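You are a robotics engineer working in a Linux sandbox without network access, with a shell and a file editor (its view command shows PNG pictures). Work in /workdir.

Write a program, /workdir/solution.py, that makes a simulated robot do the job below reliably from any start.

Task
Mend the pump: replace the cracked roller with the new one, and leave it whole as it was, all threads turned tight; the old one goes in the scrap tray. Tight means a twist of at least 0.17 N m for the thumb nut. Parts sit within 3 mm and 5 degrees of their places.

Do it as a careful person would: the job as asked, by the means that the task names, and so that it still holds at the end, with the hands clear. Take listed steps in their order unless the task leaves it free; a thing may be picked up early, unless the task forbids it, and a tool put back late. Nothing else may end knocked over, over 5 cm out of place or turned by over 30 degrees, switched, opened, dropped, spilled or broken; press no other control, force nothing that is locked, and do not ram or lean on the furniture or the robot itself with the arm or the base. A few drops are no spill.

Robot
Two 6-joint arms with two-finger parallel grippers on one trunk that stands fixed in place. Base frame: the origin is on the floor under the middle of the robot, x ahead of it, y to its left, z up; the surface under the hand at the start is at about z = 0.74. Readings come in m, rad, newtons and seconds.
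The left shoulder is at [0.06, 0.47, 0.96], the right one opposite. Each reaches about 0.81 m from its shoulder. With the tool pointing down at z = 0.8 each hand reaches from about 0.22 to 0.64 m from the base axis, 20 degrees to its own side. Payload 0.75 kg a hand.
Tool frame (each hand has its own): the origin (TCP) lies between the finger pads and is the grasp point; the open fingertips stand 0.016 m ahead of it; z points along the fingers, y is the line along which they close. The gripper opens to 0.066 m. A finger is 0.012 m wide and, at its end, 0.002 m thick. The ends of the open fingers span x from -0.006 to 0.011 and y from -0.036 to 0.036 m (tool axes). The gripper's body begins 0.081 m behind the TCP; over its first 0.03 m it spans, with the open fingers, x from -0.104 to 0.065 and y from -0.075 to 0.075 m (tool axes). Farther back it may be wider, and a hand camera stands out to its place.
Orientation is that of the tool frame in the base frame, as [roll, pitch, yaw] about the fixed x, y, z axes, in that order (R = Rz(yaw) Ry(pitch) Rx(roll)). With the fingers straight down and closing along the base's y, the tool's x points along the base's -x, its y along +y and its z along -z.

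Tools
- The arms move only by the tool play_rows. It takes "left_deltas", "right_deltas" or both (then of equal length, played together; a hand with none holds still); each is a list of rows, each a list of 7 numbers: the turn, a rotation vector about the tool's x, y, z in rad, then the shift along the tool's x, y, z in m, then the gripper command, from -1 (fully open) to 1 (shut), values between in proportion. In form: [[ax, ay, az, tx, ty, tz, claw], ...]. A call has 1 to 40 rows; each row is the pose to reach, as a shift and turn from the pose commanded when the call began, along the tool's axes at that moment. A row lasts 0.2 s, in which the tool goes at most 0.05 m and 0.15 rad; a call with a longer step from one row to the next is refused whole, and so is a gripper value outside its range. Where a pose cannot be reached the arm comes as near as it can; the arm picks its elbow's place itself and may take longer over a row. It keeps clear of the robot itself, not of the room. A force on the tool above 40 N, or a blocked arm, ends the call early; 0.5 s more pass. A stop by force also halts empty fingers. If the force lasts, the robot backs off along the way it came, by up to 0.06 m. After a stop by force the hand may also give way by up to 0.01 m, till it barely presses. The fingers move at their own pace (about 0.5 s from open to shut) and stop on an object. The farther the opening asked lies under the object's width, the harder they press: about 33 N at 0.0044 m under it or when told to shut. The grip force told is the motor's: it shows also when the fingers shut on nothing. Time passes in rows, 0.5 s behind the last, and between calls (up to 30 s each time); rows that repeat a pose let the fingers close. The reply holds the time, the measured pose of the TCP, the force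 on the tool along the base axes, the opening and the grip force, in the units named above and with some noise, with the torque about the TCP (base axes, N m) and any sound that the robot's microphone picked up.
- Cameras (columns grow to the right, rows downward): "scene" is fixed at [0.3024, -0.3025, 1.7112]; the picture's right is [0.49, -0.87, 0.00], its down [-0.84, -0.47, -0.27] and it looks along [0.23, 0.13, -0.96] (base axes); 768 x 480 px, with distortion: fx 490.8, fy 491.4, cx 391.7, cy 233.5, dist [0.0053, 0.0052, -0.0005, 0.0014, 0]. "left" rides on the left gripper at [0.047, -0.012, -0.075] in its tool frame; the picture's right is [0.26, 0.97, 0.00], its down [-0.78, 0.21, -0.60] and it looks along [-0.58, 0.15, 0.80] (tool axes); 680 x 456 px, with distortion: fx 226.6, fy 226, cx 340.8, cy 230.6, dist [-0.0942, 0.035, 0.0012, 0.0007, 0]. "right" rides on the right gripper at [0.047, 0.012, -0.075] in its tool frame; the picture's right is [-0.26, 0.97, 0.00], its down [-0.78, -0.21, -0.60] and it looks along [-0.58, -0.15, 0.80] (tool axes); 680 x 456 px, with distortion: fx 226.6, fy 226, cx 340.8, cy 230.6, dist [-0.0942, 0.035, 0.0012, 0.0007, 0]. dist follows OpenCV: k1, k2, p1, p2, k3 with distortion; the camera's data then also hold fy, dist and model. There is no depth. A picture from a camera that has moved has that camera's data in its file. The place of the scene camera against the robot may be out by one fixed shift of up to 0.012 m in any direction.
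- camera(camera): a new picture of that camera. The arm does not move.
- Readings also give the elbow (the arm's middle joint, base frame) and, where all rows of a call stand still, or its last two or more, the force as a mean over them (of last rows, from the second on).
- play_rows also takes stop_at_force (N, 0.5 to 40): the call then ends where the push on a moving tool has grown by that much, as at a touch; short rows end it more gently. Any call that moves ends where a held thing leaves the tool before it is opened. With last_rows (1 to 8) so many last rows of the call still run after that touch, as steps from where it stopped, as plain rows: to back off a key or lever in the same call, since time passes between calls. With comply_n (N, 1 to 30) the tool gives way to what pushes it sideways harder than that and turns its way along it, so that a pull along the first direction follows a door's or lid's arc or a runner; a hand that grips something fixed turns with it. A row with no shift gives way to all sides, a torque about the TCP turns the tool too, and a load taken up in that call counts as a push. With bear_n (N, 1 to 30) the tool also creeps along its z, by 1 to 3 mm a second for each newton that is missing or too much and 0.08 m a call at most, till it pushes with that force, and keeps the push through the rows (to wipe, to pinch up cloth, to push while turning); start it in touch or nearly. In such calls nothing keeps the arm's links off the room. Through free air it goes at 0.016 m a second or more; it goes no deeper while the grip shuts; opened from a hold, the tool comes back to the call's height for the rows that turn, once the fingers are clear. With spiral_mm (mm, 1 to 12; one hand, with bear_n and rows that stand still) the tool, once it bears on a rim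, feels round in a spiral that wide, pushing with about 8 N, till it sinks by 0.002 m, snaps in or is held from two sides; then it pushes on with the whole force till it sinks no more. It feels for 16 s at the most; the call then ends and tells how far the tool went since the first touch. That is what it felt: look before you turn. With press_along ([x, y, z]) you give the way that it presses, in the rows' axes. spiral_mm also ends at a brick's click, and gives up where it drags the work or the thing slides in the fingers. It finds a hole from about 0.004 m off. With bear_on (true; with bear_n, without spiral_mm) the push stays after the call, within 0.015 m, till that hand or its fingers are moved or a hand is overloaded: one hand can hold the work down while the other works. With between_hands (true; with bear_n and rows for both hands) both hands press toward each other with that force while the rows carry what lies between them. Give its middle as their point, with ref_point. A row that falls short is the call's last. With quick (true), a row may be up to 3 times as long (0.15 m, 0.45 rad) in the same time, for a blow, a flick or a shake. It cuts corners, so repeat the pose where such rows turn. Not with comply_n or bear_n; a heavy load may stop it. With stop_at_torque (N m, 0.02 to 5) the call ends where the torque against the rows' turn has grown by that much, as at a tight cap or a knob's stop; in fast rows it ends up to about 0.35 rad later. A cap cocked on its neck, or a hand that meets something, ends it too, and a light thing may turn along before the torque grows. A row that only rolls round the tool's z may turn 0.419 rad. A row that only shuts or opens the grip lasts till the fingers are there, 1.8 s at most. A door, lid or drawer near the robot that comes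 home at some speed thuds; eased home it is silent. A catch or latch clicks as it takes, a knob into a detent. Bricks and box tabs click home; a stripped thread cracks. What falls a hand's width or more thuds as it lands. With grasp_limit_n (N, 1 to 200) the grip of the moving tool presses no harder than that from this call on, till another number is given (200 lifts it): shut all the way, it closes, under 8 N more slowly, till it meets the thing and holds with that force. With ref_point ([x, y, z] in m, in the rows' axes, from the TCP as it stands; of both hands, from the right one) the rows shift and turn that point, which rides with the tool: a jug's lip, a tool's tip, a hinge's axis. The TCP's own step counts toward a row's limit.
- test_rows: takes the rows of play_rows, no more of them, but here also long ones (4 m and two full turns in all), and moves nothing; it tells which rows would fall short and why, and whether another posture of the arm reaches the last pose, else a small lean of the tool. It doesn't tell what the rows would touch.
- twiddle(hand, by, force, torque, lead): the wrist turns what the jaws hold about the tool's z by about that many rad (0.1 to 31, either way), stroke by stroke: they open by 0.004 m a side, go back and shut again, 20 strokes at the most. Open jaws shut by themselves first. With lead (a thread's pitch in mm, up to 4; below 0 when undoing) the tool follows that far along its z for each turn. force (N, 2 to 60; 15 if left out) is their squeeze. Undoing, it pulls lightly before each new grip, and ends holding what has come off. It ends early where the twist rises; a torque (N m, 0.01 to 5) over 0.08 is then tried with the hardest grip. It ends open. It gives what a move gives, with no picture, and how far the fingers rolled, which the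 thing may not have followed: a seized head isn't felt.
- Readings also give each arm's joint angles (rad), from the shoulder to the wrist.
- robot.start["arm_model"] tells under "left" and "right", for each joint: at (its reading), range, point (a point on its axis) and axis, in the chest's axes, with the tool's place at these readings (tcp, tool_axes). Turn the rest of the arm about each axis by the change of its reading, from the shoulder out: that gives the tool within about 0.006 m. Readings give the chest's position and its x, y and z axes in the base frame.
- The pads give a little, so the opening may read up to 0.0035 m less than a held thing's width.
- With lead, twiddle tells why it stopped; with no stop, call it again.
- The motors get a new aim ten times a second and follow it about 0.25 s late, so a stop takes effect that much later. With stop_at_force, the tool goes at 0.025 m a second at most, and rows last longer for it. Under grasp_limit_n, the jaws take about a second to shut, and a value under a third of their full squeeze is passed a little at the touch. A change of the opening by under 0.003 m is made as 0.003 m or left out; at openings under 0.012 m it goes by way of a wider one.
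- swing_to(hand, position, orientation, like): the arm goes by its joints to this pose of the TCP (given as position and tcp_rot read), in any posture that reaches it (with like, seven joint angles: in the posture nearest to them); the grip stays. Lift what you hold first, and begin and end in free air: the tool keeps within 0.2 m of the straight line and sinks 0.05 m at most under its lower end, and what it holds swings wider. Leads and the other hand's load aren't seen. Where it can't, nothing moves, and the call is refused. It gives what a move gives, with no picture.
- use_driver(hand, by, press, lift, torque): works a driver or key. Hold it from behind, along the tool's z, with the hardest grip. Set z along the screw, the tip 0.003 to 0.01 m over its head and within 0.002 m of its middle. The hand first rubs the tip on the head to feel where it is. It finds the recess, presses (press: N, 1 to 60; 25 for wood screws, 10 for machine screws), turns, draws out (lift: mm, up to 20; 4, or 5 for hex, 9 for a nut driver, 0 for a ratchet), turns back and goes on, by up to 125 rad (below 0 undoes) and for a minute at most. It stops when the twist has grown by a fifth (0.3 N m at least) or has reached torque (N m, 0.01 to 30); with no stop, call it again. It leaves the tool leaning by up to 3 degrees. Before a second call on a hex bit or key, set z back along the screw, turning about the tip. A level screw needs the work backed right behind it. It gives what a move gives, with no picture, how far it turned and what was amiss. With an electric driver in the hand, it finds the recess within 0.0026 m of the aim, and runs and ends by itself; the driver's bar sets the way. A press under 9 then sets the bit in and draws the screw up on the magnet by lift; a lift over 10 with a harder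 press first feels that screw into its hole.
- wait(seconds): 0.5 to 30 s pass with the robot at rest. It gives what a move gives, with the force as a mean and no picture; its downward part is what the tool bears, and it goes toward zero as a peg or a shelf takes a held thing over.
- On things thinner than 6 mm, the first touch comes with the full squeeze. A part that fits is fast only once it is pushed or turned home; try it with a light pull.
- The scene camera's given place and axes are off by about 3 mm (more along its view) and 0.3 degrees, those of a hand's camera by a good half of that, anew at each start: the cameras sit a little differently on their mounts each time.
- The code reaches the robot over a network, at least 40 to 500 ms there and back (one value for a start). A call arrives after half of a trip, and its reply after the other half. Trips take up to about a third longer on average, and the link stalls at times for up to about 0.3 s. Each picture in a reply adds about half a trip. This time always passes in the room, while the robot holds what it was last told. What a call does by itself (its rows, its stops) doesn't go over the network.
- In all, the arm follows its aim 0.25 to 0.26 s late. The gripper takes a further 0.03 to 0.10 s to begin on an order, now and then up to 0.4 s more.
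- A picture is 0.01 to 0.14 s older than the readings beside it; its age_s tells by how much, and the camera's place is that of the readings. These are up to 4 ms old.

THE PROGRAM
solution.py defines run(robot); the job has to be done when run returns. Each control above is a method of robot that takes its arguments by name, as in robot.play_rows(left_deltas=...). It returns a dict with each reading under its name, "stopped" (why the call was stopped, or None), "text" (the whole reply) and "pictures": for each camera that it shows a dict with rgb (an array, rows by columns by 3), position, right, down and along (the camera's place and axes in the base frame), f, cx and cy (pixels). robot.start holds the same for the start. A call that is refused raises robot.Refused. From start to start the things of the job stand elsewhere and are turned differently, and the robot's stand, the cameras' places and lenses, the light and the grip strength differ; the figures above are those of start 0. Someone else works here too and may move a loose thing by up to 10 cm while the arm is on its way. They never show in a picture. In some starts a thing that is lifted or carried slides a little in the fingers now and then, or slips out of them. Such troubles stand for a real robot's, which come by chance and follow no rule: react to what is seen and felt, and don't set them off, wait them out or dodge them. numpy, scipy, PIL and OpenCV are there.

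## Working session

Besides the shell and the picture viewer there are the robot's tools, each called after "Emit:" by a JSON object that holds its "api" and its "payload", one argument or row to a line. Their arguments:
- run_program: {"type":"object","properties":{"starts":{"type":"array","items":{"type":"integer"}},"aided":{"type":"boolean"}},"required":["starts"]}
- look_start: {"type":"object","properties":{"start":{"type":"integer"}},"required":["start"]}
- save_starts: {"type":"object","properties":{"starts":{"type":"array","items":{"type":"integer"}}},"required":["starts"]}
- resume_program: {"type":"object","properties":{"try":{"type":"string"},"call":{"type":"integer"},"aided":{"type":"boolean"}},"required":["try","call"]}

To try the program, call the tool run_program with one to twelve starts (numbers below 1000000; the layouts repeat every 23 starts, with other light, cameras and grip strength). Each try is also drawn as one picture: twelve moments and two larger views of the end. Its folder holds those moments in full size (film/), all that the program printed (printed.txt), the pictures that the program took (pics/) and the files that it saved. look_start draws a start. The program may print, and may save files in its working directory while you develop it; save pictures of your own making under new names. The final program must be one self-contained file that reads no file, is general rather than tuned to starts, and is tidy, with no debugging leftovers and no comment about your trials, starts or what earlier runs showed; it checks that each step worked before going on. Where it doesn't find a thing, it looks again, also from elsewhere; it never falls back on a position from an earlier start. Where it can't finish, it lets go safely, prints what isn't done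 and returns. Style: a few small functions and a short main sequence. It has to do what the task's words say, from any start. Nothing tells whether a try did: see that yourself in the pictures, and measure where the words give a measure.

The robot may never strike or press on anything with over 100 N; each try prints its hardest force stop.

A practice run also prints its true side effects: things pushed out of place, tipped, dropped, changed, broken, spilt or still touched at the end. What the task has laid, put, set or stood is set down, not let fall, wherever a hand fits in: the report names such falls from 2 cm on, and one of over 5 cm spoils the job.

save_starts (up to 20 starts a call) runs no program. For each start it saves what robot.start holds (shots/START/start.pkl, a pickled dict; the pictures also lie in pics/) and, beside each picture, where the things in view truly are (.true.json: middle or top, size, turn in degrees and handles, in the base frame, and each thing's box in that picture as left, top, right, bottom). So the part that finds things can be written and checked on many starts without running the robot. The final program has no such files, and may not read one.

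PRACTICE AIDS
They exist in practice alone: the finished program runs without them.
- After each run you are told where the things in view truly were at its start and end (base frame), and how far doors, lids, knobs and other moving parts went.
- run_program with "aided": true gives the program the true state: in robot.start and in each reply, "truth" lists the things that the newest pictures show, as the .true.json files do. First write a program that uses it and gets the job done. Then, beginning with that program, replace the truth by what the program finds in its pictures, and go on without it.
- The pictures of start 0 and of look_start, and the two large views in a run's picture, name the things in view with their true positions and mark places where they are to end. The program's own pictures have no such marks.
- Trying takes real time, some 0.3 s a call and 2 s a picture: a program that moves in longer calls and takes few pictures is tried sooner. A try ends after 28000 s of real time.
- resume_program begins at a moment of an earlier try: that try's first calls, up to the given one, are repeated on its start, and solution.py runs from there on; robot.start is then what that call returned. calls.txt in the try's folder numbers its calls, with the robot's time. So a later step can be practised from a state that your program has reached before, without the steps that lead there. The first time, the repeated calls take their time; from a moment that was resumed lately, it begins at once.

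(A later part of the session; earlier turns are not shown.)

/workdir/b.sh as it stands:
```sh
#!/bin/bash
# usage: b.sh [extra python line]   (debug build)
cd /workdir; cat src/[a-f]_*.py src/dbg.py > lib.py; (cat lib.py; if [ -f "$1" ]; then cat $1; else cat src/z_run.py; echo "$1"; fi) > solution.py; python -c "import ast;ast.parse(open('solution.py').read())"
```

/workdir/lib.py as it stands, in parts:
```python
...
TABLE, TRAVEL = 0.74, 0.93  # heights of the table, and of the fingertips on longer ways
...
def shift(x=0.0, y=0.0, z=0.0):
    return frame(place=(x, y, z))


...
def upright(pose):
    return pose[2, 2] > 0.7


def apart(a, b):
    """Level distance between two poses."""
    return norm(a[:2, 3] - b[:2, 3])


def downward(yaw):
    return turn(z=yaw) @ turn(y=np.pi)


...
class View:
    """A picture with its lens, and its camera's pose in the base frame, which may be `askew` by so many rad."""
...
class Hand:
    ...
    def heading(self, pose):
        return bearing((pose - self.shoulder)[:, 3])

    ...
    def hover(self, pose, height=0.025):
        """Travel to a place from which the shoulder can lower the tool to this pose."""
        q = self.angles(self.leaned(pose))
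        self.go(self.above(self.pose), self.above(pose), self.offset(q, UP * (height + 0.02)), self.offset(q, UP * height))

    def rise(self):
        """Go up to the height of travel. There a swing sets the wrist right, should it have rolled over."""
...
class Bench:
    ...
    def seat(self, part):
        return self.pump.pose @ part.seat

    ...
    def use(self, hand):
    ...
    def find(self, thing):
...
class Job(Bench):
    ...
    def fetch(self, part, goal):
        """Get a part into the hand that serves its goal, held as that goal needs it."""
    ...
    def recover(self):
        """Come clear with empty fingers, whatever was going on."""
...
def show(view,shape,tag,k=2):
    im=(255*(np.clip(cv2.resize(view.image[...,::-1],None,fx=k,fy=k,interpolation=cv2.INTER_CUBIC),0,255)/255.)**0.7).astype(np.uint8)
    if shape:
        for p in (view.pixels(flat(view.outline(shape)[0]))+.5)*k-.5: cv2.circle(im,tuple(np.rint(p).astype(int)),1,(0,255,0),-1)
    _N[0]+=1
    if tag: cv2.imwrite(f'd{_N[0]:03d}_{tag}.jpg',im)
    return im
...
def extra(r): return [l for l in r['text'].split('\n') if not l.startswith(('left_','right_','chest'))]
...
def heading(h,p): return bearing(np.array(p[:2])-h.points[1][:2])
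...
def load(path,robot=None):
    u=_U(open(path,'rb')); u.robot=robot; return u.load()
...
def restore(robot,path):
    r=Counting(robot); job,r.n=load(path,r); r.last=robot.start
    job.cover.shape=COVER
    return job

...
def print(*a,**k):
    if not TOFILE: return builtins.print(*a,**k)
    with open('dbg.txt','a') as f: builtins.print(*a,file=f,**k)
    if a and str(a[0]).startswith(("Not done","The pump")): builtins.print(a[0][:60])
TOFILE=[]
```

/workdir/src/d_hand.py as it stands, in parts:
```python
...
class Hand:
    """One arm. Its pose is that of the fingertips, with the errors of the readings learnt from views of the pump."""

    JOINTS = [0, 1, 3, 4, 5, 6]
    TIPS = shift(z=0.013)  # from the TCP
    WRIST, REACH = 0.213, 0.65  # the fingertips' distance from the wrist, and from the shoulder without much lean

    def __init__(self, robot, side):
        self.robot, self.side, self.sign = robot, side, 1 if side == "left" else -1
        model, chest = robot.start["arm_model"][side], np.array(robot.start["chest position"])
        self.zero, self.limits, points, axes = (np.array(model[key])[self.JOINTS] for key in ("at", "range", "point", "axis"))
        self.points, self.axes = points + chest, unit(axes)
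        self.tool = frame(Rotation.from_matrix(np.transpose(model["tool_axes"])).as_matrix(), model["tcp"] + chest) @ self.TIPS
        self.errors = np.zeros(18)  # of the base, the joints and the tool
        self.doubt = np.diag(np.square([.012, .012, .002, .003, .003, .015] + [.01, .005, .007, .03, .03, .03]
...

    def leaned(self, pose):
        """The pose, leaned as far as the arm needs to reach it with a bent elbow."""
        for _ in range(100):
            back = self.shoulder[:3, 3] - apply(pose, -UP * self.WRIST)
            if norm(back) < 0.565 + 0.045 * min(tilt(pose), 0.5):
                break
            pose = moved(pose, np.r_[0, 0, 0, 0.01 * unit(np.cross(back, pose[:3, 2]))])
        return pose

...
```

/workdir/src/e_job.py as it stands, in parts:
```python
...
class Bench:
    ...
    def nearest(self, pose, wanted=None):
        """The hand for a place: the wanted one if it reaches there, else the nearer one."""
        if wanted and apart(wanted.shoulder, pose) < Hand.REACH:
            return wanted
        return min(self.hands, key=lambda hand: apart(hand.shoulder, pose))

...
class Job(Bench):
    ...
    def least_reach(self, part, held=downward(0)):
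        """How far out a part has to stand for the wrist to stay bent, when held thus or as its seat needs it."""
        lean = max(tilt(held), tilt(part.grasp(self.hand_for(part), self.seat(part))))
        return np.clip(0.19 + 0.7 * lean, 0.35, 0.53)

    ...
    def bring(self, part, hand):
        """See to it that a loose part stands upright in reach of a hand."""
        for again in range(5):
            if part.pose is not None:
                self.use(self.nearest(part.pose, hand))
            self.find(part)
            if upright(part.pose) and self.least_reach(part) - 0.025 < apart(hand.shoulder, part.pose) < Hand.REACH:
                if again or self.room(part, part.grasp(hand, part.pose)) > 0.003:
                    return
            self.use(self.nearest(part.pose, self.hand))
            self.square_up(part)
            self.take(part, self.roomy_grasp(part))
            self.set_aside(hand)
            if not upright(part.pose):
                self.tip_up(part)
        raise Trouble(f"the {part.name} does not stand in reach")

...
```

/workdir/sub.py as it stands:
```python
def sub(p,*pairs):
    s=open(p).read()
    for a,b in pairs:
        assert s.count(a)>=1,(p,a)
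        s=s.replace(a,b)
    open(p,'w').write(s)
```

Emit:
{"api": "run_program", "payload": {
  "starts": [3450,3451,3453,3455,3458,3459,3460,3462,3465,3466,3469,3471],
  "aided": true
}}

```text
start 3450: the program ran to its end; ended at 409 s after 182 calls; force stops 0; side effects: none; picture: runs/047_start3450/film.png
truly, at the start (base frame, m): dosing pump housing middle [0.529, -0.137, 0.801], turned -117.0 degrees; pump roller middle [0.542, -0.125, 0.82], turned -117.0 degrees; new roller middle [0.587, 0.147, 0.762], turned 110.0 degrees; roller bridge middle [0.534, -0.14, 0.84], turned -117.0 degrees; pump cover middle [0.534, -0.14, 0.841], turned -117.0 degrees; thumb nut middle [0.562, -0.086, 0.86], turned -117.0 degrees; thumb nut middle [0.506, -0.194, 0.86], turned -117.0 degrees; cracked roller middle [0.526, -0.155, 0.82], turned -117.0 degrees; scrap tray top [0.516, -0.374, 0.744], turned -91.0 degrees; doser spares board middle [0.546, 0.141, 0.75], turned -78.0 degrees; scrap tray middle [0.516, -0.374, 0.752], turned -91.0 degrees
truly, at the end (base frame, m): dosing pump housing middle [0.528, -0.137, 0.801], turned -116.0 degrees; pump roller middle [0.541, -0.124, 0.82], turned -116.0 degrees; new roller middle [0.587, 0.147, 0.762], turned 110.0 degrees; roller bridge middle [0.534, -0.14, 0.84], turned -116.0 degrees; pump cover middle [0.535, -0.14, 0.853], turned -110.0 degrees; thumb nut middle [0.344, -0.056, 0.749], turned -61.0 degrees; thumb nut middle [0.358, -0.277, 0.749], turned -110.0 degrees; cracked roller middle [0.526, -0.154, 0.82], turned -128.0 degrees; doser leaflet middle [0.778, -0.152, 0.873], turned -86.0 degrees; scrap tray middle [0.516, -0.374, 0.752], turned -91.0 degrees; doser spares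 board middle [0.546, 0.141, 0.75], turned -78.0 degrees

start 3451: the program ran to its end; ended at 266 s after 121 calls; force stops 0; side effects: none; picture: runs/047_start3451/film.png
truly, at the start (base frame, m): dosing pump housing middle [0.429, 0.052, 0.801], turned -135.0 degrees; pump roller middle [0.445, 0.06, 0.82], turned -135.0 degrees; new roller middle [0.603, 0.219, 0.751], turned 87.0 degrees; roller bridge middle [0.433, 0.048, 0.84], turned -135.0 degrees; pump cover middle [0.433, 0.048, 0.841], turned -135.0 degrees; thumb nut middle [0.476, 0.091, 0.86], turned -135.0 degrees; thumb nut middle [0.39, 0.005, 0.86], turned -135.0 degrees; cracked roller middle [0.421, 0.036, 0.82], turned -135.0 degrees; scrap tray top [0.525, -0.238, 0.744], turned -85.0 degrees; scrap tray middle [0.525, -0.238, 0.752], turned -85.0 degrees; doser spares board middle [0.531, 0.244, 0.75], turned -90.0 degrees
truly, at the end (base frame, m): dosing pump housing middle [0.428, 0.053, 0.801], turned -135.0 degrees; pump roller middle [0.445, 0.061, 0.82], turned -135.0 degrees; new roller middle [0.603, 0.219, 0.751], turned 87.0 degrees; roller bridge middle [0.433, 0.049, 0.84], turned -135.0 degrees; pump cover middle [0.558, -0.071, 0.766], turned -153.0 degrees; thumb nut middle [0.351, 0.253, 0.749], turned -130.0 degrees; cracked roller middle [0.42, 0.036, 0.82], turned -135.0 degrees; doser spares board middle [0.531, 0.244, 0.75], turned -90.0 degrees; doser leaflet middle [0.776, 0.082, 0.873], turned -102.0 degrees; scrap tray middle [0.525, -0.253, 0.752], turned -85.0 degrees

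start 3453: the program ran to its end; ended at 379 s after 186 calls; force stops 0; side effects: none; picture: runs/047_start3453/film.png
truly, at the start (base frame, m): dosing pump housing middle [0.482, 0.067, 0.801], turned -73.0 degrees; pump roller middle [0.482, 0.085, 0.82], turned -73.0 degrees; new roller middle [0.615, 0.249, 0.754], turned -167.0 degrees; roller bridge middle [0.487, 0.069, 0.84], turned -73.0 degrees; pump cover middle [0.487, 0.069, 0.841], turned -73.0 degrees; thumb nut middle [0.469, 0.127, 0.86], turned -73.0 degrees; thumb nut middle [0.506, 0.011, 0.86], turned -73.0 degrees; cracked roller middle [0.493, 0.052, 0.82], turned -73.0 degrees; scrap tray top [0.55, -0.223, 0.744], turned -80.0 degrees; scrap tray middle [0.55, -0.223, 0.752], turned -80.0 degrees; doser spares board middle [0.587, 0.339, 0.75], turned -97.0 degrees
truly, at the end (base frame, m): dosing pump housing middle [0.481, 0.067, 0.801], turned -73.0 degrees; pump roller middle [0.482, 0.085, 0.82], turned -74.0 degrees; new roller middle [0.615, 0.249, 0.754], turned -167.0 degrees; roller bridge middle [0.486, 0.069, 0.84], turned -72.0 degrees; pump cover middle [0.468, 0.046, 0.851], turned -70.0 degrees; thumb nut middle [0.29, -0.003, 0.749], turned -93.0 degrees; cracked roller middle [0.491, 0.053, 0.82], turned -73.0 degrees; scrap tray top [0.55, -0.223, 0.744], turned -80.0 degrees; doser spares board middle [0.587, 0.339, 0.75], turned -97.0 degrees; doser leaflet middle [0.827, 0.071, 0.873], turned -96.0 degrees; scrap tray middle [0.55, -0.223, 0.752], turned -80.0 degrees

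start 3455: the program ran to its end; ended at 366 s after 176 calls; force stops 0; side effects: none; picture: runs/047_start3455/film.png
truly, at the start (base frame, m): dosing pump housing middle [0.456, -0.063, 0.801], turned -145.0 degrees; pump roller middle [0.474, -0.058, 0.82], turned -145.0 degrees; new roller middle [0.585, 0.178, 0.762], turned 48.0 degrees; roller bridge middle [0.46, -0.068, 0.84], turned -145.0 degrees; pump cover middle [0.46, -0.068, 0.841], turned -145.0 degrees; thumb nut middle [0.51, -0.033, 0.86], turned -145.0 degrees; thumb nut middle [0.41, -0.103, 0.86], turned -145.0 degrees; cracked roller middle [0.445, -0.078, 0.82], turned -145.0 degrees; scrap tray top [0.57, -0.377, 0.744], turned -107.0 degrees; doser spares board middle [0.552, 0.147, 0.75], turned -73.0 degrees
truly, at the end (base frame, m): dosing pump housing middle [0.455, -0.063, 0.801], turned -145.0 degrees; pump roller middle [0.473, -0.058, 0.82], turned -145.0 degrees; new roller middle [0.585, 0.178, 0.762], turned 48.0 degrees; roller bridge middle [0.46, -0.069, 0.84], turned -145.0 degrees; pump cover middle [0.423, -0.042, 0.854], turned -140.0 degrees; thumb nut middle [0.493, -0.264, 0.749], turned -149.0 degrees; thumb nut middle [0.343, -0.253, 0.749], turned -163.0 degrees; cracked roller middle [0.445, -0.078, 0.82], turned -144.0 degrees; scrap tray top [0.57, -0.377, 0.744], turned -107.0 degrees; doser spares board middle [0.552, 0.147, 0.75], turned -73.0 degrees; scrap tray middle [0.57, -0.377, 0.752], turned -107.0 degrees; doser leaflet middle [0.835, 0.019, 0.873], turned -96.0 degrees

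start 3458: the program ran to its end; ended at 384 s after 192 calls; force stops 1, the hardest at 40 N; side effects: dp cover is still touched; picture: runs/047_start3458/film.png
truly, at the start (base frame, m): dosing pump housing middle [0.46, -0.059, 0.801], turned -83.0 degrees; pump roller middle [0.463, -0.041, 0.82], turned -83.0 degrees; new roller middle [0.564, 0.263, 0.751], turned -10.0 degrees; roller bridge middle [0.466, -0.058, 0.84], turned -83.0 degrees; pump cover middle [0.466, -0.058, 0.841], turned -83.0 degrees; thumb nut middle [0.458, 0.002, 0.86], turned -83.0 degrees; thumb nut middle [0.473, -0.119, 0.86], turned -83.0 degrees; cracked roller middle [0.468, -0.075, 0.82], turned -83.0 degrees; scrap tray top [0.546, -0.304, 0.744], turned -87.0 degrees; scrap tray middle [0.546, -0.304, 0.752], turned -87.0 degrees; doser spares board middle [0.549, 0.196, 0.75], turned -97.0 degrees
truly, at the end (base frame, m): dosing pump housing middle [0.459, -0.057, 0.801], turned -82.0 degrees; pump roller middle [0.463, -0.039, 0.82], turned -83.0 degrees; new roller middle [0.564, 0.263, 0.751], turned -10.0 degrees; roller bridge middle [0.465, -0.057, 0.84], turned -82.0 degrees; pump cover middle [0.223, -0.204, 0.789], turned -61.0 degrees; thumb nut middle [0.422, 0.212, 0.749], turned -49.0 degrees; thumb nut middle [0.341, -0.267, 0.749], turned -90.0 degrees; cracked roller middle [0.468, -0.074, 0.82], turned -83.0 degrees; scrap tray top [0.546, -0.304, 0.744], turned -87.0 degrees; scrap tray middle [0.546, -0.304, 0.752], turned -87.0 degrees; doser leaflet middle [0.789, -0.049, 0.873], turned -77.0 degrees; doser spares board middle [0.549, 0.196, 0.75], turned -97.0 degrees

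start 3459: the program ran to its end; ended at 337 s after 170 calls; force stops 0; side effects: none; picture: runs/047_start3459/film.png
truly, at the start (base frame, m): dosing pump housing middle [0.456, -0.087, 0.801], turned -63.0 degrees; pump roller middle [0.454, -0.069, 0.82], turned -63.0 degrees; new roller middle [0.581, 0.268, 0.751], turned -175.0 degrees; roller bridge middle [0.462, -0.084, 0.84], turned -63.0 degrees; pump cover middle [0.462, -0.084, 0.841], turned -63.0 degrees; thumb nut middle [0.434, -0.03, 0.86], turned -63.0 degrees; thumb nut middle [0.49, -0.138, 0.86], turned -63.0 degrees; cracked roller middle [0.47, -0.099, 0.82], turned -63.0 degrees; scrap tray top [0.575, -0.302, 0.744], turned -66.0 degrees; scrap tray middle [0.575, -0.302, 0.752], turned -66.0 degrees; doser spares board middle [0.581, 0.192, 0.75], turned -92.0 degrees
truly, at the end (base frame, m): dosing pump housing middle [0.456, -0.087, 0.801], turned -62.0 degrees; pump roller middle [0.453, -0.069, 0.82], turned -62.0 degrees; new roller middle [0.581, 0.268, 0.751], turned -175.0 degrees; roller bridge middle [0.462, -0.083, 0.84], turned -62.0 degrees; pump cover middle [0.439, -0.264, 0.766], turned 44.0 degrees; thumb nut middle [0.308, -0.207, 0.749], turned -65.0 degrees; thumb nut middle [0.356, -0.268, 0.749], turned -76.0 degrees; cracked roller middle [0.469, -0.099, 0.82], turned -62.0 degrees; scrap tray top [0.575, -0.302, 0.744], turned -66.0 degrees; scrap tray middle [0.575, -0.302, 0.752], turned -66.0 degrees; doser spares board middle [0.581, 0.192, 0.75], turned -92.0 degrees; doser leaflet middle [0.823, -0.135, 0.873], turned -78.0 degrees

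start 3460: the program ran to its end; ended at 274 s after 121 calls; force stops 0; side effects: none; picture: runs/047_start3460/film.png
truly, at the start (base frame, m): dosing pump housing middle [0.417, 0.053, 0.801], turned -144.0 degrees; pump roller middle [0.434, 0.058, 0.82], turned -144.0 degrees; new roller middle [0.553, 0.267, 0.762], turned 52.0 degrees; roller bridge middle [0.421, 0.048, 0.84], turned -144.0 degrees; pump cover middle [0.421, 0.048, 0.841], turned -144.0 degrees; thumb nut middle [0.47, 0.084, 0.86], turned -144.0 degrees; thumb nut middle [0.371, 0.012, 0.86], turned -144.0 degrees; cracked roller middle [0.407, 0.038, 0.82], turned -144.0 degrees; scrap tray top [0.497, -0.268, 0.744], turned -87.0 degrees; scrap tray middle [0.497, -0.268, 0.752], turned -87.0 degrees; doser spares board middle [0.501, 0.236, 0.75], turned -108.0 degrees
truly, at the end (base frame, m): dosing pump housing middle [0.417, 0.053, 0.801], turned -143.0 degrees; pump roller middle [0.435, 0.058, 0.82], turned -144.0 degrees; new roller middle [0.553, 0.267, 0.762], turned 52.0 degrees; roller bridge middle [0.421, 0.047, 0.84], turned -143.0 degrees; pump cover middle [0.356, 0.036, 0.847], turned -137.0 degrees; thumb nut middle [0.356, 0.28, 0.749], turned -128.0 degrees; thumb nut middle [0.305, 0.22, 0.749], turned -135.0 degrees; cracked roller middle [0.407, 0.038, 0.82], turned -144.0 degrees; scrap tray top [0.497, -0.268, 0.744], turned -87.0 degrees; doser spares board middle [0.501, 0.236, 0.75], turned -108.0 degrees; scrap tray middle [0.497, -0.268, 0.752], turned -87.0 degrees; doser leaflet middle [0.776, 0.063, 0.873], turned -100.0 degrees

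start 3462: the program ran to its end; ended at 586 s after 238 calls; force stops 0; side effects: none; picture: runs/047_start3462/film.png
truly, at the start (base frame, m): dosing pump housing middle [0.526, -0.103, 0.801], turned -117.0 degrees; pump roller middle [0.539, -0.09, 0.82], turned -117.0 degrees; new roller middle [0.474, 0.146, 0.762], turned -66.0 degrees; roller bridge middle [0.531, -0.105, 0.84], turned -117.0 degrees; pump cover middle [0.531, -0.105, 0.841], turned -117.0 degrees; thumb nut middle [0.558, -0.051, 0.86], turned -117.0 degrees; thumb nut middle [0.504, -0.16, 0.86], turned -117.0 degrees; cracked roller middle [0.523, -0.121, 0.82], turned -117.0 degrees; scrap tray top [0.509, -0.358, 0.744], turned -94.0 degrees; doser spares board middle [0.51, 0.17, 0.75], turned -72.0 degrees; scrap tray middle [0.509, -0.358, 0.752], turned -94.0 degrees
truly, at the end (base frame, m): dosing pump housing middle [0.524, -0.102, 0.801], turned -115.0 degrees; pump roller middle [0.536, -0.089, 0.82], turned -116.0 degrees; new roller middle [0.474, 0.146, 0.762], turned -66.0 degrees; roller bridge middle [0.529, -0.105, 0.84], turned -115.0 degrees; pump cover middle [0.235, 0.144, 0.766], turned -108.0 degrees; thumb nut middle [0.317, -0.044, 0.749], turned -128.0 degrees; thumb nut middle [0.355, -0.277, 0.749], turned -118.0 degrees; cracked roller middle [0.522, -0.12, 0.82], turned -115.0 degrees; scrap tray top [0.509, -0.358, 0.744], turned -94.0 degrees; doser spares board middle [0.51, 0.17, 0.75], turned -72.0 degrees

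start 3465: the program ran to its end; ended at 255 s after 132 calls; force stops 0; side effects: none; picture: runs/047_start3465/film.png
truly, at the start (base frame, m): dosing pump housing middle [0.434, -0.002, 0.801], turned -114.0 degrees; pump roller middle [0.447, 0.011, 0.82], turned -114.0 degrees; new roller middle [0.586, 0.195, 0.754], turned -149.0 degrees; roller bridge middle [0.44, -0.005, 0.84], turned -114.0 degrees; pump cover middle [0.44, -0.005, 0.841], turned -114.0 degrees; thumb nut middle [0.465, 0.051, 0.86], turned -114.0 degrees; thumb nut middle [0.414, -0.06, 0.86], turned -114.0 degrees; cracked roller middle [0.432, -0.02, 0.82], turned -114.0 degrees; scrap tray top [0.524, -0.311, 0.744], turned -72.0 degrees; doser spares board middle [0.495, 0.228, 0.75], turned -68.0 degrees; scrap tray middle [0.524, -0.311, 0.752], turned -72.0 degrees
truly, at the end (base frame, m): dosing pump housing middle [0.434, -0.001, 0.801], turned -114.0 degrees; pump roller middle [0.446, 0.012, 0.82], turned -111.0 degrees; new roller middle [0.586, 0.195, 0.754], turned -149.0 degrees; roller bridge middle [0.439, -0.004, 0.84], turned -116.0 degrees; pump cover middle [0.475, 0.074, 0.832], turned -85.0 degrees; thumb nut middle [0.345, 0.266, 0.749], turned -110.0 degrees; thumb nut middle [0.365, -0.284, 0.749], turned -134.0 degrees; cracked roller middle [0.432, -0.02, 0.82], turned -114.0 degrees; scrap tray top [0.524, -0.311, 0.744], turned -72.0 degrees; doser spares board middle [0.495, 0.228, 0.75], turned -68.0 degrees; scrap tray middle [0.524, -0.311, 0.752], turned -72.0 degrees; doser leaflet middle [0.786, 0.071, 0.873], turned -73.0 degrees

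start 3466: the program ran to its end; ended at 385 s after 177 calls; force stops 0; side effects: none; picture: runs/047_start3466/film.png
truly, at the start (base frame, m): dosing pump housing middle [0.467, -0.088, 0.801], turned -117.0 degrees; pump roller middle [0.481, -0.075, 0.82], turned -117.0 degrees; new roller middle [0.557, 0.16, 0.762], turned -76.0 degrees; roller bridge middle [0.473, -0.091, 0.84], turned -117.0 degrees; pump cover middle [0.473, -0.091, 0.841], turned -117.0 degrees; thumb nut middle [0.501, -0.036, 0.86], turned -117.0 degrees; thumb nut middle [0.445, -0.145, 0.86], turned -117.0 degrees; cracked roller middle [0.465, -0.106, 0.82], turned -117.0 degrees; scrap tray top [0.554, -0.322, 0.744], turned -77.0 degrees; doser spares board middle [0.533, 0.211, 0.75], turned -98.0 degrees
truly, at the end (base frame, m): dosing pump housing middle [0.467, -0.088, 0.801], turned -117.0 degrees; pump roller middle [0.48, -0.076, 0.82], turned -117.0 degrees; new roller middle [0.557, 0.16, 0.762], turned -76.0 degrees; roller bridge middle [0.473, -0.09, 0.84], turned -116.0 degrees; pump cover middle [0.48, 0.123, 0.766], turned 99.0 degrees; thumb nut middle [0.518, -0.459, 0.749], turned -168.0 degrees; thumb nut middle [0.364, -0.287, 0.749], turned -134.0 degrees; cracked roller middle [0.465, -0.106, 0.82], turned -117.0 degrees; scrap tray top [0.554, -0.322, 0.744], turned -77.0 degrees; scrap tray middle [0.554, -0.322, 0.752], turned -77.0 degrees; doser leaflet middle [0.769, -0.002, 0.873], turned -76.0 degrees; doser spares board middle [0.533, 0.211, 0.75], turned -98.0 degrees

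start 3469: the program ran to its end; ended at 280 s after 129 calls; force stops 0; side effects: none; picture: runs/047_start3469/film.png
truly, at the start (base frame, m): dosing pump housing middle [0.355, -0.016, 0.801], turned -140.0 degrees; pump roller middle [0.372, -0.01, 0.82], turned -140.0 degrees; new roller middle [0.578, 0.223, 0.762], turned 91.0 degrees; roller bridge middle [0.359, -0.021, 0.84], turned -140.0 degrees; pump cover middle [0.359, -0.021, 0.841], turned -140.0 degrees; thumb nut middle [0.406, 0.018, 0.86], turned -140.0 degrees; thumb nut middle [0.312, -0.06, 0.86], turned -140.0 degrees; cracked roller middle [0.345, -0.032, 0.82], turned -140.0 degrees; scrap tray top [0.549, -0.264, 0.744], turned -88.0 degrees; scrap tray middle [0.549, -0.264, 0.752], turned -88.0 degrees
truly, at the end (base frame, m): dosing pump housing middle [0.355, -0.016, 0.801], turned -140.0 degrees; pump roller middle [0.371, -0.009, 0.82], turned -140.0 degrees; new roller middle [0.578, 0.223, 0.762], turned 91.0 degrees; roller bridge middle [0.358, -0.021, 0.84], turned -138.0 degrees; pump cover middle [0.542, -0.144, 0.766], turned -124.0 degrees; thumb nut middle [0.346, 0.247, 0.749], turned -124.0 degrees; thumb nut middle [0.35, -0.268, 0.749], turned -168.0 degrees; cracked roller middle [0.345, -0.032, 0.82], turned -140.0 degrees; scrap tray top [0.557, -0.299, 0.744], turned -74.0 degrees; doser spares board middle [0.53, 0.239, 0.75], turned -78.0 degrees; scrap tray middle [0.557, -0.299, 0.752], turned -74.0 degrees; doser leaflet middle [0.769, 0.117, 0.873], turned -106.0 degrees

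start 3471: the program ran to its end; ended at 409 s after 204 calls; force stops 0; side effects: none; picture: runs/047_start3471/film.png
truly, at the start (base frame, m): dosing pump housing middle [0.475, -0.077, 0.801], turned -168.0 degrees; pump roller middle [0.494, -0.079, 0.82], turned -168.0 degrees; new roller middle [0.523, 0.142, 0.754], turned -27.0 degrees; roller bridge middle [0.477, -0.083, 0.84], turned -168.0 degrees; pump cover middle [0.477, -0.083, 0.841], turned -168.0 degrees; thumb nut middle [0.536, -0.071, 0.86], turned -168.0 degrees; thumb nut middle [0.417, -0.095, 0.86], turned -168.0 degrees; cracked roller middle [0.46, -0.086, 0.82], turned -168.0 degrees; scrap tray top [0.622, -0.288, 0.744], turned -105.0 degrees; doser spares board middle [0.55, 0.23, 0.75], turned -80.0 degrees; scrap tray middle [0.622, -0.288, 0.752], turned -105.0 degrees
truly, at the end (base frame, m): dosing pump housing middle [0.476, -0.078, 0.801], turned -169.0 degrees; pump roller middle [0.494, -0.081, 0.82], turned -169.0 degrees; new roller middle [0.523, 0.142, 0.754], turned -27.0 degrees; roller bridge middle [0.478, -0.084, 0.84], turned -171.0 degrees; pump cover middle [0.486, -0.402, 0.766], turned -168.0 degrees; thumb nut middle [0.491, -0.287, 0.749], turned 170.0 degrees; thumb nut middle [0.34, -0.254, 0.749], turned -174.0 degrees; cracked roller middle [0.461, -0.087, 0.82], turned -169.0 degrees; scrap tray top [0.622, -0.288, 0.744], turned -105.0 degrees; scrap tray middle [0.622, -0.288, 0.752], turned -105.0 degrees; doser spares board middle [0.55, 0.23, 0.75], turned -80.0 degrees
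```

```bash
cd /workdir && mkdir -p keep/cov; for d in runs/047*; do cp $d/survey.pkl keep/cov/${d: -4}.pkl; echo "${d: -4}: $(grep -hoE "(! DROP.*|Trouble.{0,60}|T pump cover[^;]*|find cover.{0,8})" $d/dbg.txt | sed -E 's/T pump cover//; s/find cover/f/' | tr '\n' ' ' | cut -c1-700)"; done; echo; grep -h "sight" runs/047*/dbg.txt | grep -oE "\] [01]\.[0-9]+ (chi|Tr)" | awk '{print $2}' | sort -n | head -30 | tr '\n' ' '; grep -h -m1 -A1 "CHECKPOINT drop0" runs/047*/dbg.txt >/dev/null
```

```text
3450: ! DROP 0.008  [0.535, -0.14, 0.853] -110.0 37 
3451: ! DROP 0.056  [0.558, -0.071, 0.766] -153.0 156 
3453: ! DROP 0.029  [0.468, 0.046, 0.851] -70.0 26 
3455: ! DROP 0.042  [0.423, -0.042, 0.854] -140.0 26 
3458: ! DROP 0.056  [0.223, -0.204, 0.789] -61.0 45 
3459: ! DROP 0.018  [0.45, -0.082, 0.847] -57.0 12 f 3 0.92  f 3 0.95  ! DROP 0.042  [0.439, -0.264, 0.766] 44.0 180 
3460: ! DROP 0.063  [0.356, 0.036, 0.847] -137.0 31 
3462: ! DROP 0.072  [0.235, 0.144, 0.766] -108.0 0 f 4 0.31  f 2 0.28  f 3 0.28  f 3 0.38  f 3 0.28  f 4 0.31  f 2 0.43  f 2 0.35  f 0 0 0 f 1 0.0 0 f 4 0.87  f 3 0.78  Trouble the place is out of reach 
3465: ! DROP 0.062  [0.475, 0.074, 0.832] -85.0 45 
3466: ! DROP 0.049  [0.48, 0.123, 0.766] 99.0 156 
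3469: ! DROP 0.056  [0.542, -0.144, 0.766] -124.0 156 
3471: ! DROP 0.011  [0.486, -0.078, 0.841] -155.0 0 f 2 0.92  f 2 0.9 [ Trouble the cover is not where it should be 

0.89 0.89 0.9 0.91 0.91 0.91 0.91 0.91 0.91 0.91 0.92 0.92 0.92 0.93 0.93 0.93 0.93 0.93 0.93 0.93 0.94 0.94 0.94 0.94 0.94 0.94 0.94 0.94 0.94 0.94 
```

```bash
cd /workdir && cat > t54.py <<'E'
from lib import *
tiles=[]
for s in (3450,3453,3455,3460,3465):
    row=[]
    for k,raw,vp,others,pump,tr in load(f'keep/cov/{s}.pkl')[-3:]:
        v=View(raw); v.pose=vp
        im=show(v,None,None,1); row.append(im[40:330,170:490])
    tiles.append(np.vstack(row))
cv2.imwrite('v/m.png',np.hstack(tiles))
E
python t54.py
```

```text
(no output)
```

View /workdir/v/m.png

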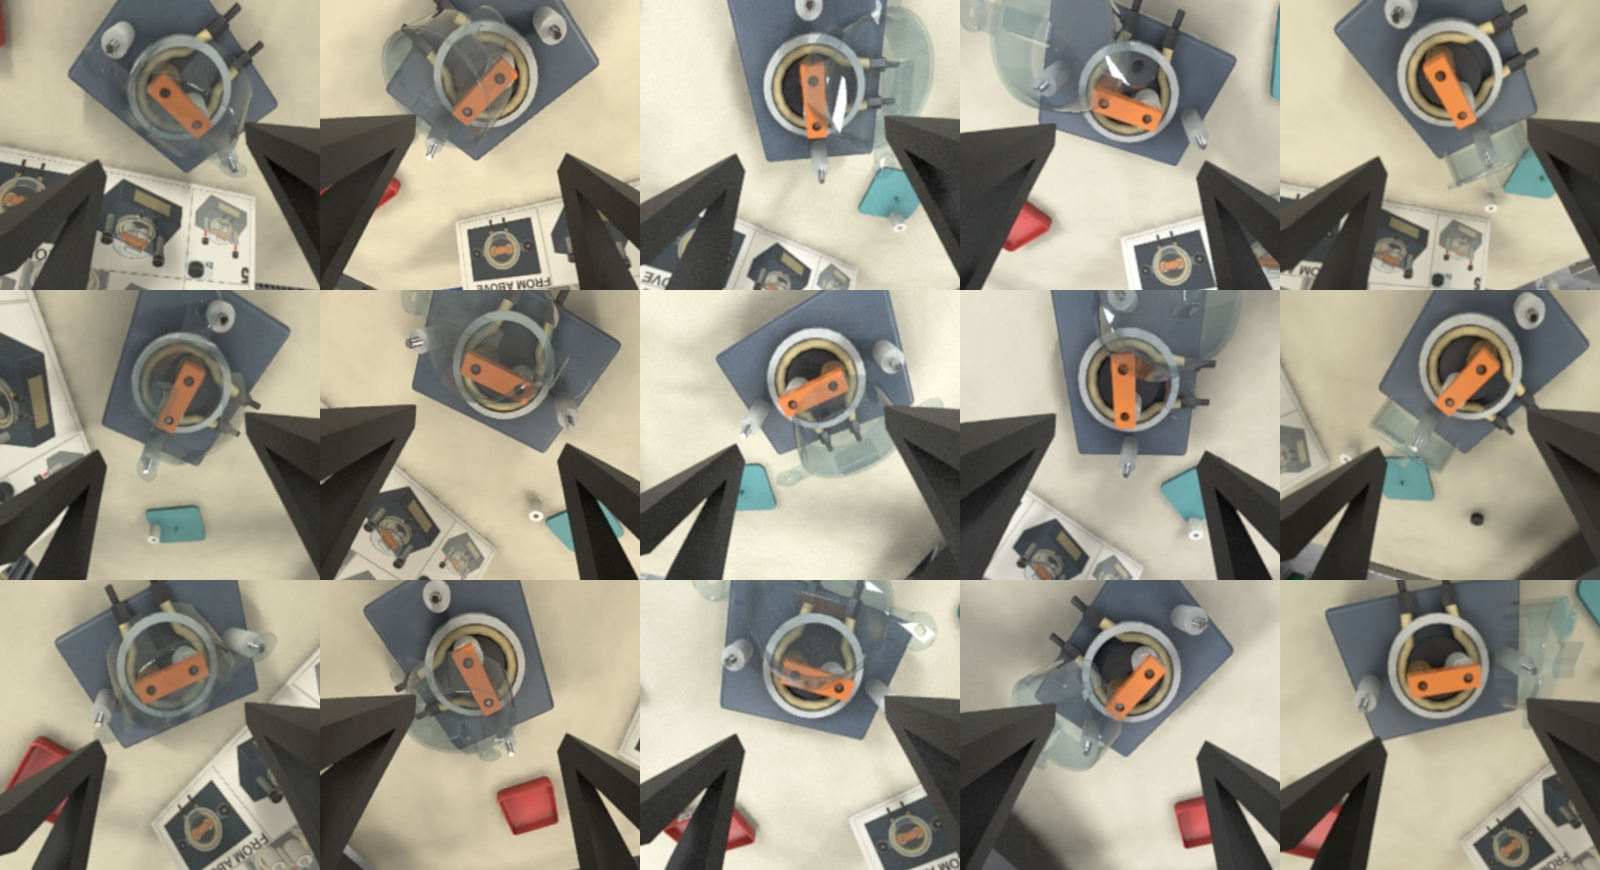

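```bash
cd /workdir && tail -22 runs/047_start3462/dbg.txt | sed -E 's/ +/ /g' | cut -c1-220; tail -12 runs/047_start3462/calls.txt; tail -8 runs/047_start3471/dbg.txt | sed -E 's/ +/ /g' | cut -c1-200
```

```text
 miss [-0. -0. -1.1][-0.9 1. 0.1]
grope t 474.8 p [533.9 -99.3 873.1] op 0.0355 F [-7.1 -5.6 -2.4] M [ 0.12 -0.17 0.06] gf 0.1 []
grope t 476.9 p [534.2 -98.9 864.6] op 0.0355 F [-9.9 -8.8 -5.5] M [ 0.15 -0.13 0.05] gf 0.0 []
grope t 478.8 p [533.6 -97.4 854.9] op 0.0355 F [16. 13.6 1.2] M [-0.23 0.17 0.01] gf 0.2 []
grope t 480.7 p [531. -99.4 854.5] op 0.0355 F [3.4 2.1 0.4] M [-0.04 0.19 0.02] gf 0.1 []
grope t 482.8 p [ 528. -101.8 851.7] op 0.0276 F [12.2 9.4 0.7] M [ 0.04 -0.14 0. ] gf 0.0 []
grope t 484.9 p [ 525.9 -101.9 857.7] op 0.0197 F [ 4.6 3.9 -0.9] M [ 0.02 -0.06 -0.02] gf 0.1 []
grope t 487.0 p [ 525.5 -102.2 858.1] op 0.0 F [-15.6 -12.5 -3.4] M [ 0.19 -0.14 -0.03] gf 25.4 []
 find cover 4 0.31 [629.9 -46.2 738.5][ 0. 0. 40.3]
 [0.4 0.31 0.84 0.98] sight [8.1 6.5 1.1][ 0.4 -0.6 -1.6] 0.98 chi 1
 find cover 2 0.28 [745.2 115.4 739.3][ -0. -0. 131.6]
 find cover 3 0.28 [727.7 -70.3 744.5][ 0. -0. 49.7]
 find cover 3 0.38 [ 736.9 -174.4 741.7][ 0. 0. 151.]
 find cover 3 0.28 [758. -88. 739.7][-0. -0. 78.9]
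 find cover 4 0.31 [245.6 156.6 738.7][ 0. 0. 135.]
 find cover 2 0.43 [756.8 103.7 739.8][ 0. -0. 137.6]
 find cover 2 0.35 [745.6 114.5 740.2][ -0. 0. 133.4]
 find cover 0 0 0
 find cover 1 0.0 0.0
 find cover 4 0.87 [239.3 148.1 740.4][-0. 0. 70.1]
 find cover 3 0.78 [246.5 156.9 736.2][-0. 0. 69.8]
Trouble the place is out of reach
227 553.0 s camera
228 557.5 s play_rows
229 557.9 s camera
230 562.1 s play_rows
231 562.5 s camera
232 566.8 s play_rows
233 567.1 s camera
234 570.4 s swing_to
235 579.3 s play_rows
236 580.4 s play_rows
237 580.8 s camera
238 585.3 s play_rows
 measure cover [6.8 1.9 4.7][3.2 1.1 1. ] 0.92
down t 393.7 p [ 419.4 -403.8 779.9] op 0.0109 F [-0.2 -0.6 3.4] M [-0.44 0.41 0. ] gf 33.1 []
[10.4 1.2 1.5][3. 0.5 1. ]
 measure cover [ 0.9 -3.9 0.9][-0.1 0.6 -0.8] 0.88
 find cover 2 0.92 [ 431.5 -402.9 739.3][ 0. 0. 15.1]
 find cover 2 0.9 [ 431.3 -403. 738.8][ 0. -0. 15.]
 measure cover [-0.2 -0.4 -0.3][ 0. 0. -0.5] 0.01
Trouble the cover is not where it should be
```

View /workdir/runs/047_start3462/film.png

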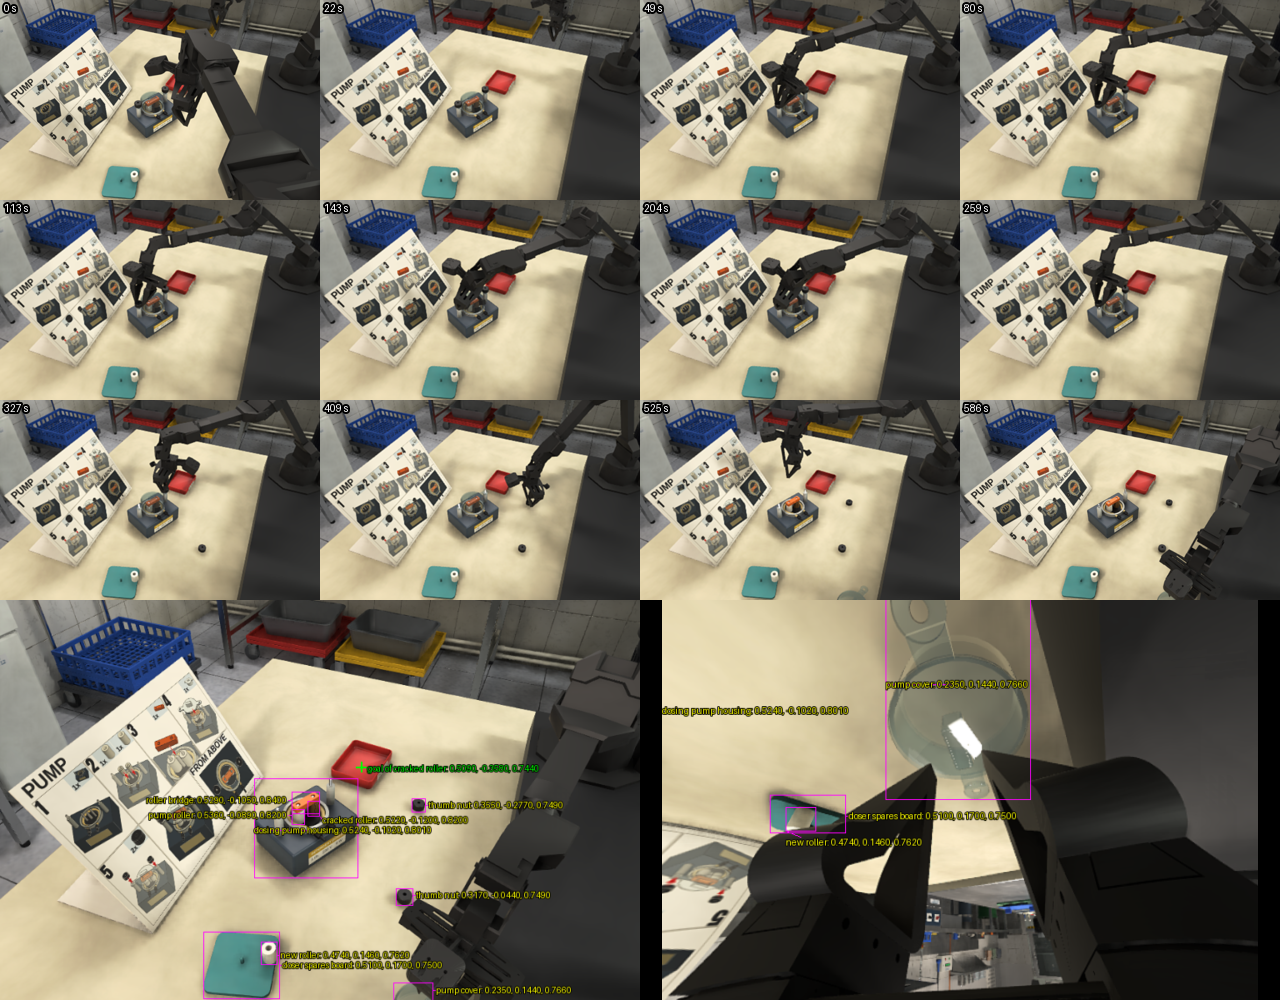

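```bash
cd /workdir && cat > e25.py <<'E'
def run(robot):
    job=restore(robot,'/workdir/runs/047_start3462/ck_drop0.pkl'); TOFILE.clear()
    job.recover()
    for h in job.hands[::-1]:
        job.use(h)
        for x,y in ((.29,0),(.26,0),(.24,0),(.24,.07),(.26,.12),(.24,.14)):
            pose=shift(x,-y*h.sign,.81); pose=pose@downward(h.heading(pose))
            try:
                h.hover(pose,0); print(h.side,x,y,'ok',h.q.round(2))
            except Trouble as t:
                print(h.side,x,y,t,h.q.round(2),h.pose[:3,3].round(3),[l[:300] for l in extra(h.reply)[1:]])
            h.rise()
E
./b.sh e25.py; grep CHECKPOINT runs/047_start3462/dbg.txt
```

```text
== CHECKPOINT drop0 call 181 t 437.2
```

Emit:
{"api": "resume_program", "payload": {
  "try": "047_start3462",
  "call": 181
}}

```text
start 3462: the program ran to its end; ended at 549 s after 43 calls; force stops 0; side effects: none; picture: runs/048_start3462/film.png
truly, at the start (base frame, m): dosing pump housing middle [0.526, -0.103, 0.801], turned -117.0 degrees; pump roller middle [0.539, -0.09, 0.82], turned -117.0 degrees; new roller middle [0.474, 0.146, 0.762], turned -66.0 degrees; roller bridge middle [0.531, -0.105, 0.84], turned -117.0 degrees; pump cover middle [0.531, -0.105, 0.841], turned -117.0 degrees; thumb nut middle [0.558, -0.051, 0.86], turned -117.0 degrees; thumb nut middle [0.504, -0.16, 0.86], turned -117.0 degrees; cracked roller middle [0.523, -0.121, 0.82], turned -117.0 degrees; scrap tray top [0.509, -0.358, 0.744], turned -94.0 degrees; doser spares board middle [0.51, 0.17, 0.75], turned -72.0 degrees; scrap tray middle [0.509, -0.358, 0.752], turned -94.0 degrees
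truly, at the end (base frame, m): dosing pump housing middle [0.524, -0.102, 0.801], turned -115.0 degrees; pump roller middle [0.536, -0.089, 0.82], turned -116.0 degrees; new roller middle [0.474, 0.146, 0.762], turned -66.0 degrees; roller bridge middle [0.529, -0.105, 0.84], turned -115.0 degrees; pump cover middle [0.235, 0.144, 0.766], turned -108.0 degrees; thumb nut middle [0.317, -0.044, 0.749], turned -128.0 degrees; thumb nut middle [0.355, -0.277, 0.749], turned -118.0 degrees; cracked roller middle [0.522, -0.12, 0.82], turned -115.0 degrees; scrap tray top [0.509, -0.358, 0.744], turned -94.0 degrees; scrap tray middle [0.509, -0.358, 0.752], turned -94.0 degrees
right 0.29 0 ok [ 1.12  0.71  1.3  -0.04  1.16  0.01]
right 0.26 0 ok [ 1.18  0.67  1.38 -0.05  1.11  0.02]
right 0.24 0 ok [ 1.22  0.64  1.43 -0.04  1.09  0.01]
right 0.24 0.07 ok [ 1.27  0.88  0.98 -0.04  1.3   0.01]
right 0.26 0.12 ok [ 1.26  0.94  0.87 -0.04  1.16  0.01]
right 0.24 0.14 ok [ 1.31  0.96  0.84 -0.04  1.12  0.01]
   [0.25 0.41 0.84 0.97]  sight [ 7.2  7.2 -1.1][ 0.6 -0.5 -1.6] 0.97 chi 1
left 0.29 0 ok [1.13 0.75 1.21 0.01 1.18 0.03]
left 0.26 0 ok [1.19 0.71 1.29 0.   1.14 0.02]
left 0.24 0 ok [1.22 0.69 1.32 0.   1.12 0.02]
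left 0.24 0.07 ok [1.27 0.9  0.92 0.   1.26 0.03]
left 0.26 0.12 ok [1.25 0.97 0.82 0.   1.09 0.02]
left 0.24 0.14 ok [1.3  1.   0.79 0.01 1.06 0.03]
```

```bash
cd /workdir && cat > e25.py <<'E'
def run(robot):
    job=restore(robot,'/workdir/runs/047_start3462/ck_drop0.pkl'); TOFILE.clear()
    job.recover(); c=job.cover; c.pose=shift(.24,.148,TABLE); job.use(job.hands[0]); job.find(c)
    try: job.fetch(c,job.seat(c)); print('ok')
    except Trouble as t:
        h=job.hand; print(h.side,t,h.q.round(2),h.pose[:3,3].round(3),[l[:500] for l in extra(h.reply)[1:]])
E
./b.sh e25.py
```

```text
(no output)
```

Emit:
{"api": "resume_program", "payload": {
  "try": "047_start3462",
  "call": 181
}}

```text
start 3462: the program ran to its end; ended at 481 s after 14 calls; force stops 0; side effects: none; picture: runs/049_start3462/film.png
truly, at the start (base frame, m): dosing pump housing middle [0.526, -0.103, 0.801], turned -117.0 degrees; pump roller middle [0.539, -0.09, 0.82], turned -117.0 degrees; new roller middle [0.474, 0.146, 0.762], turned -66.0 degrees; roller bridge middle [0.531, -0.105, 0.84], turned -117.0 degrees; pump cover middle [0.531, -0.105, 0.841], turned -117.0 degrees; thumb nut middle [0.558, -0.051, 0.86], turned -117.0 degrees; thumb nut middle [0.504, -0.16, 0.86], turned -117.0 degrees; cracked roller middle [0.523, -0.121, 0.82], turned -117.0 degrees; scrap tray top [0.509, -0.358, 0.744], turned -94.0 degrees; doser spares board middle [0.51, 0.17, 0.75], turned -72.0 degrees; scrap tray middle [0.509, -0.358, 0.752], turned -94.0 degrees
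truly, at the end (base frame, m): dosing pump housing middle [0.524, -0.102, 0.801], turned -115.0 degrees; pump roller middle [0.536, -0.089, 0.82], turned -116.0 degrees; new roller middle [0.474, 0.146, 0.762], turned -66.0 degrees; roller bridge middle [0.529, -0.105, 0.84], turned -115.0 degrees; pump cover middle [0.235, 0.144, 0.766], turned -108.0 degrees; thumb nut middle [0.317, -0.044, 0.749], turned -128.0 degrees; thumb nut middle [0.355, -0.277, 0.749], turned -118.0 degrees; cracked roller middle [0.522, -0.12, 0.82], turned -115.0 degrees; scrap tray top [0.509, -0.358, 0.744], turned -94.0 degrees; doser spares board middle [0.51, 0.17, 0.75], turned -72.0 degrees
   [0.28 0.39 0.82 0.97]  sight [ 7.3  7.5 -1.2][ 0.6 -0.4 -1.6] 0.97 chi 1
 find cover 4 0.91 [239.9 150.7 739.3][ 0.   0.  69.6]
 find cover 4 0.84 [246.3 156.2 736.5][-0.   0.  69.7]
right the place is out of reach [ 1.33  0.98  0.83 -0.15  1.04  0.12] [0.247 0.156 0.81 ] ["right hand out of reach, approached as far as the arm can: row 10 (row 10: the arm would meet the robot's body; short by 0.007 m and 0.0 rad)", "right joints allow a turn about the tool's z of: [2.793, -3.142]"]
```

```bash
cd /workdir && python - <<'E'
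from sub import sub
sub('src/d_hand.py',("""    WRIST, REACH = 0.213, 0.65  # the fingertips' distance from the wrist, and from the shoulder without much lean
""","""    WRIST = 0.213  # its distance from the fingertips
"""),("""    def leaned(self, pose):
""","""    def serves(self, pose):
        \"\"\"Whether the arm gets to a place without much lean, and clear of the trunk.\"\"\"
        return apart(self.shoulder, pose) < 0.65 and abs(self.heading(pose)) < 1.27

    def leaned(self, pose):
"""))
sub('src/e_job.py',("if wanted and apart(wanted.shoulder, pose) < Hand.REACH:","if wanted and wanted.serves(pose):"),
("if upright(part.pose) and self.least_reach(part) - 0.025 < apart(hand.shoulder, part.pose) < Hand.REACH:","if upright(part.pose) and hand.serves(part.pose) and apart(hand.shoulder, part.pose) > self.least_reach(part) - 0.025:"))
E
grep -n REACH src/*; ./b.sh ""; python -c "print([(s,s%23) for s in (2303,2308,2319,3681,3690,3695,3687,3694,3701,3698,3702,3683)])"
```

```text
[(2303, 3), (2308, 8), (2319, 19), (3681, 1), (3690, 10), (3695, 15), (3687, 7), (3694, 14), (3701, 21), (3698, 18), (3702, 22), (3683, 3)]
```

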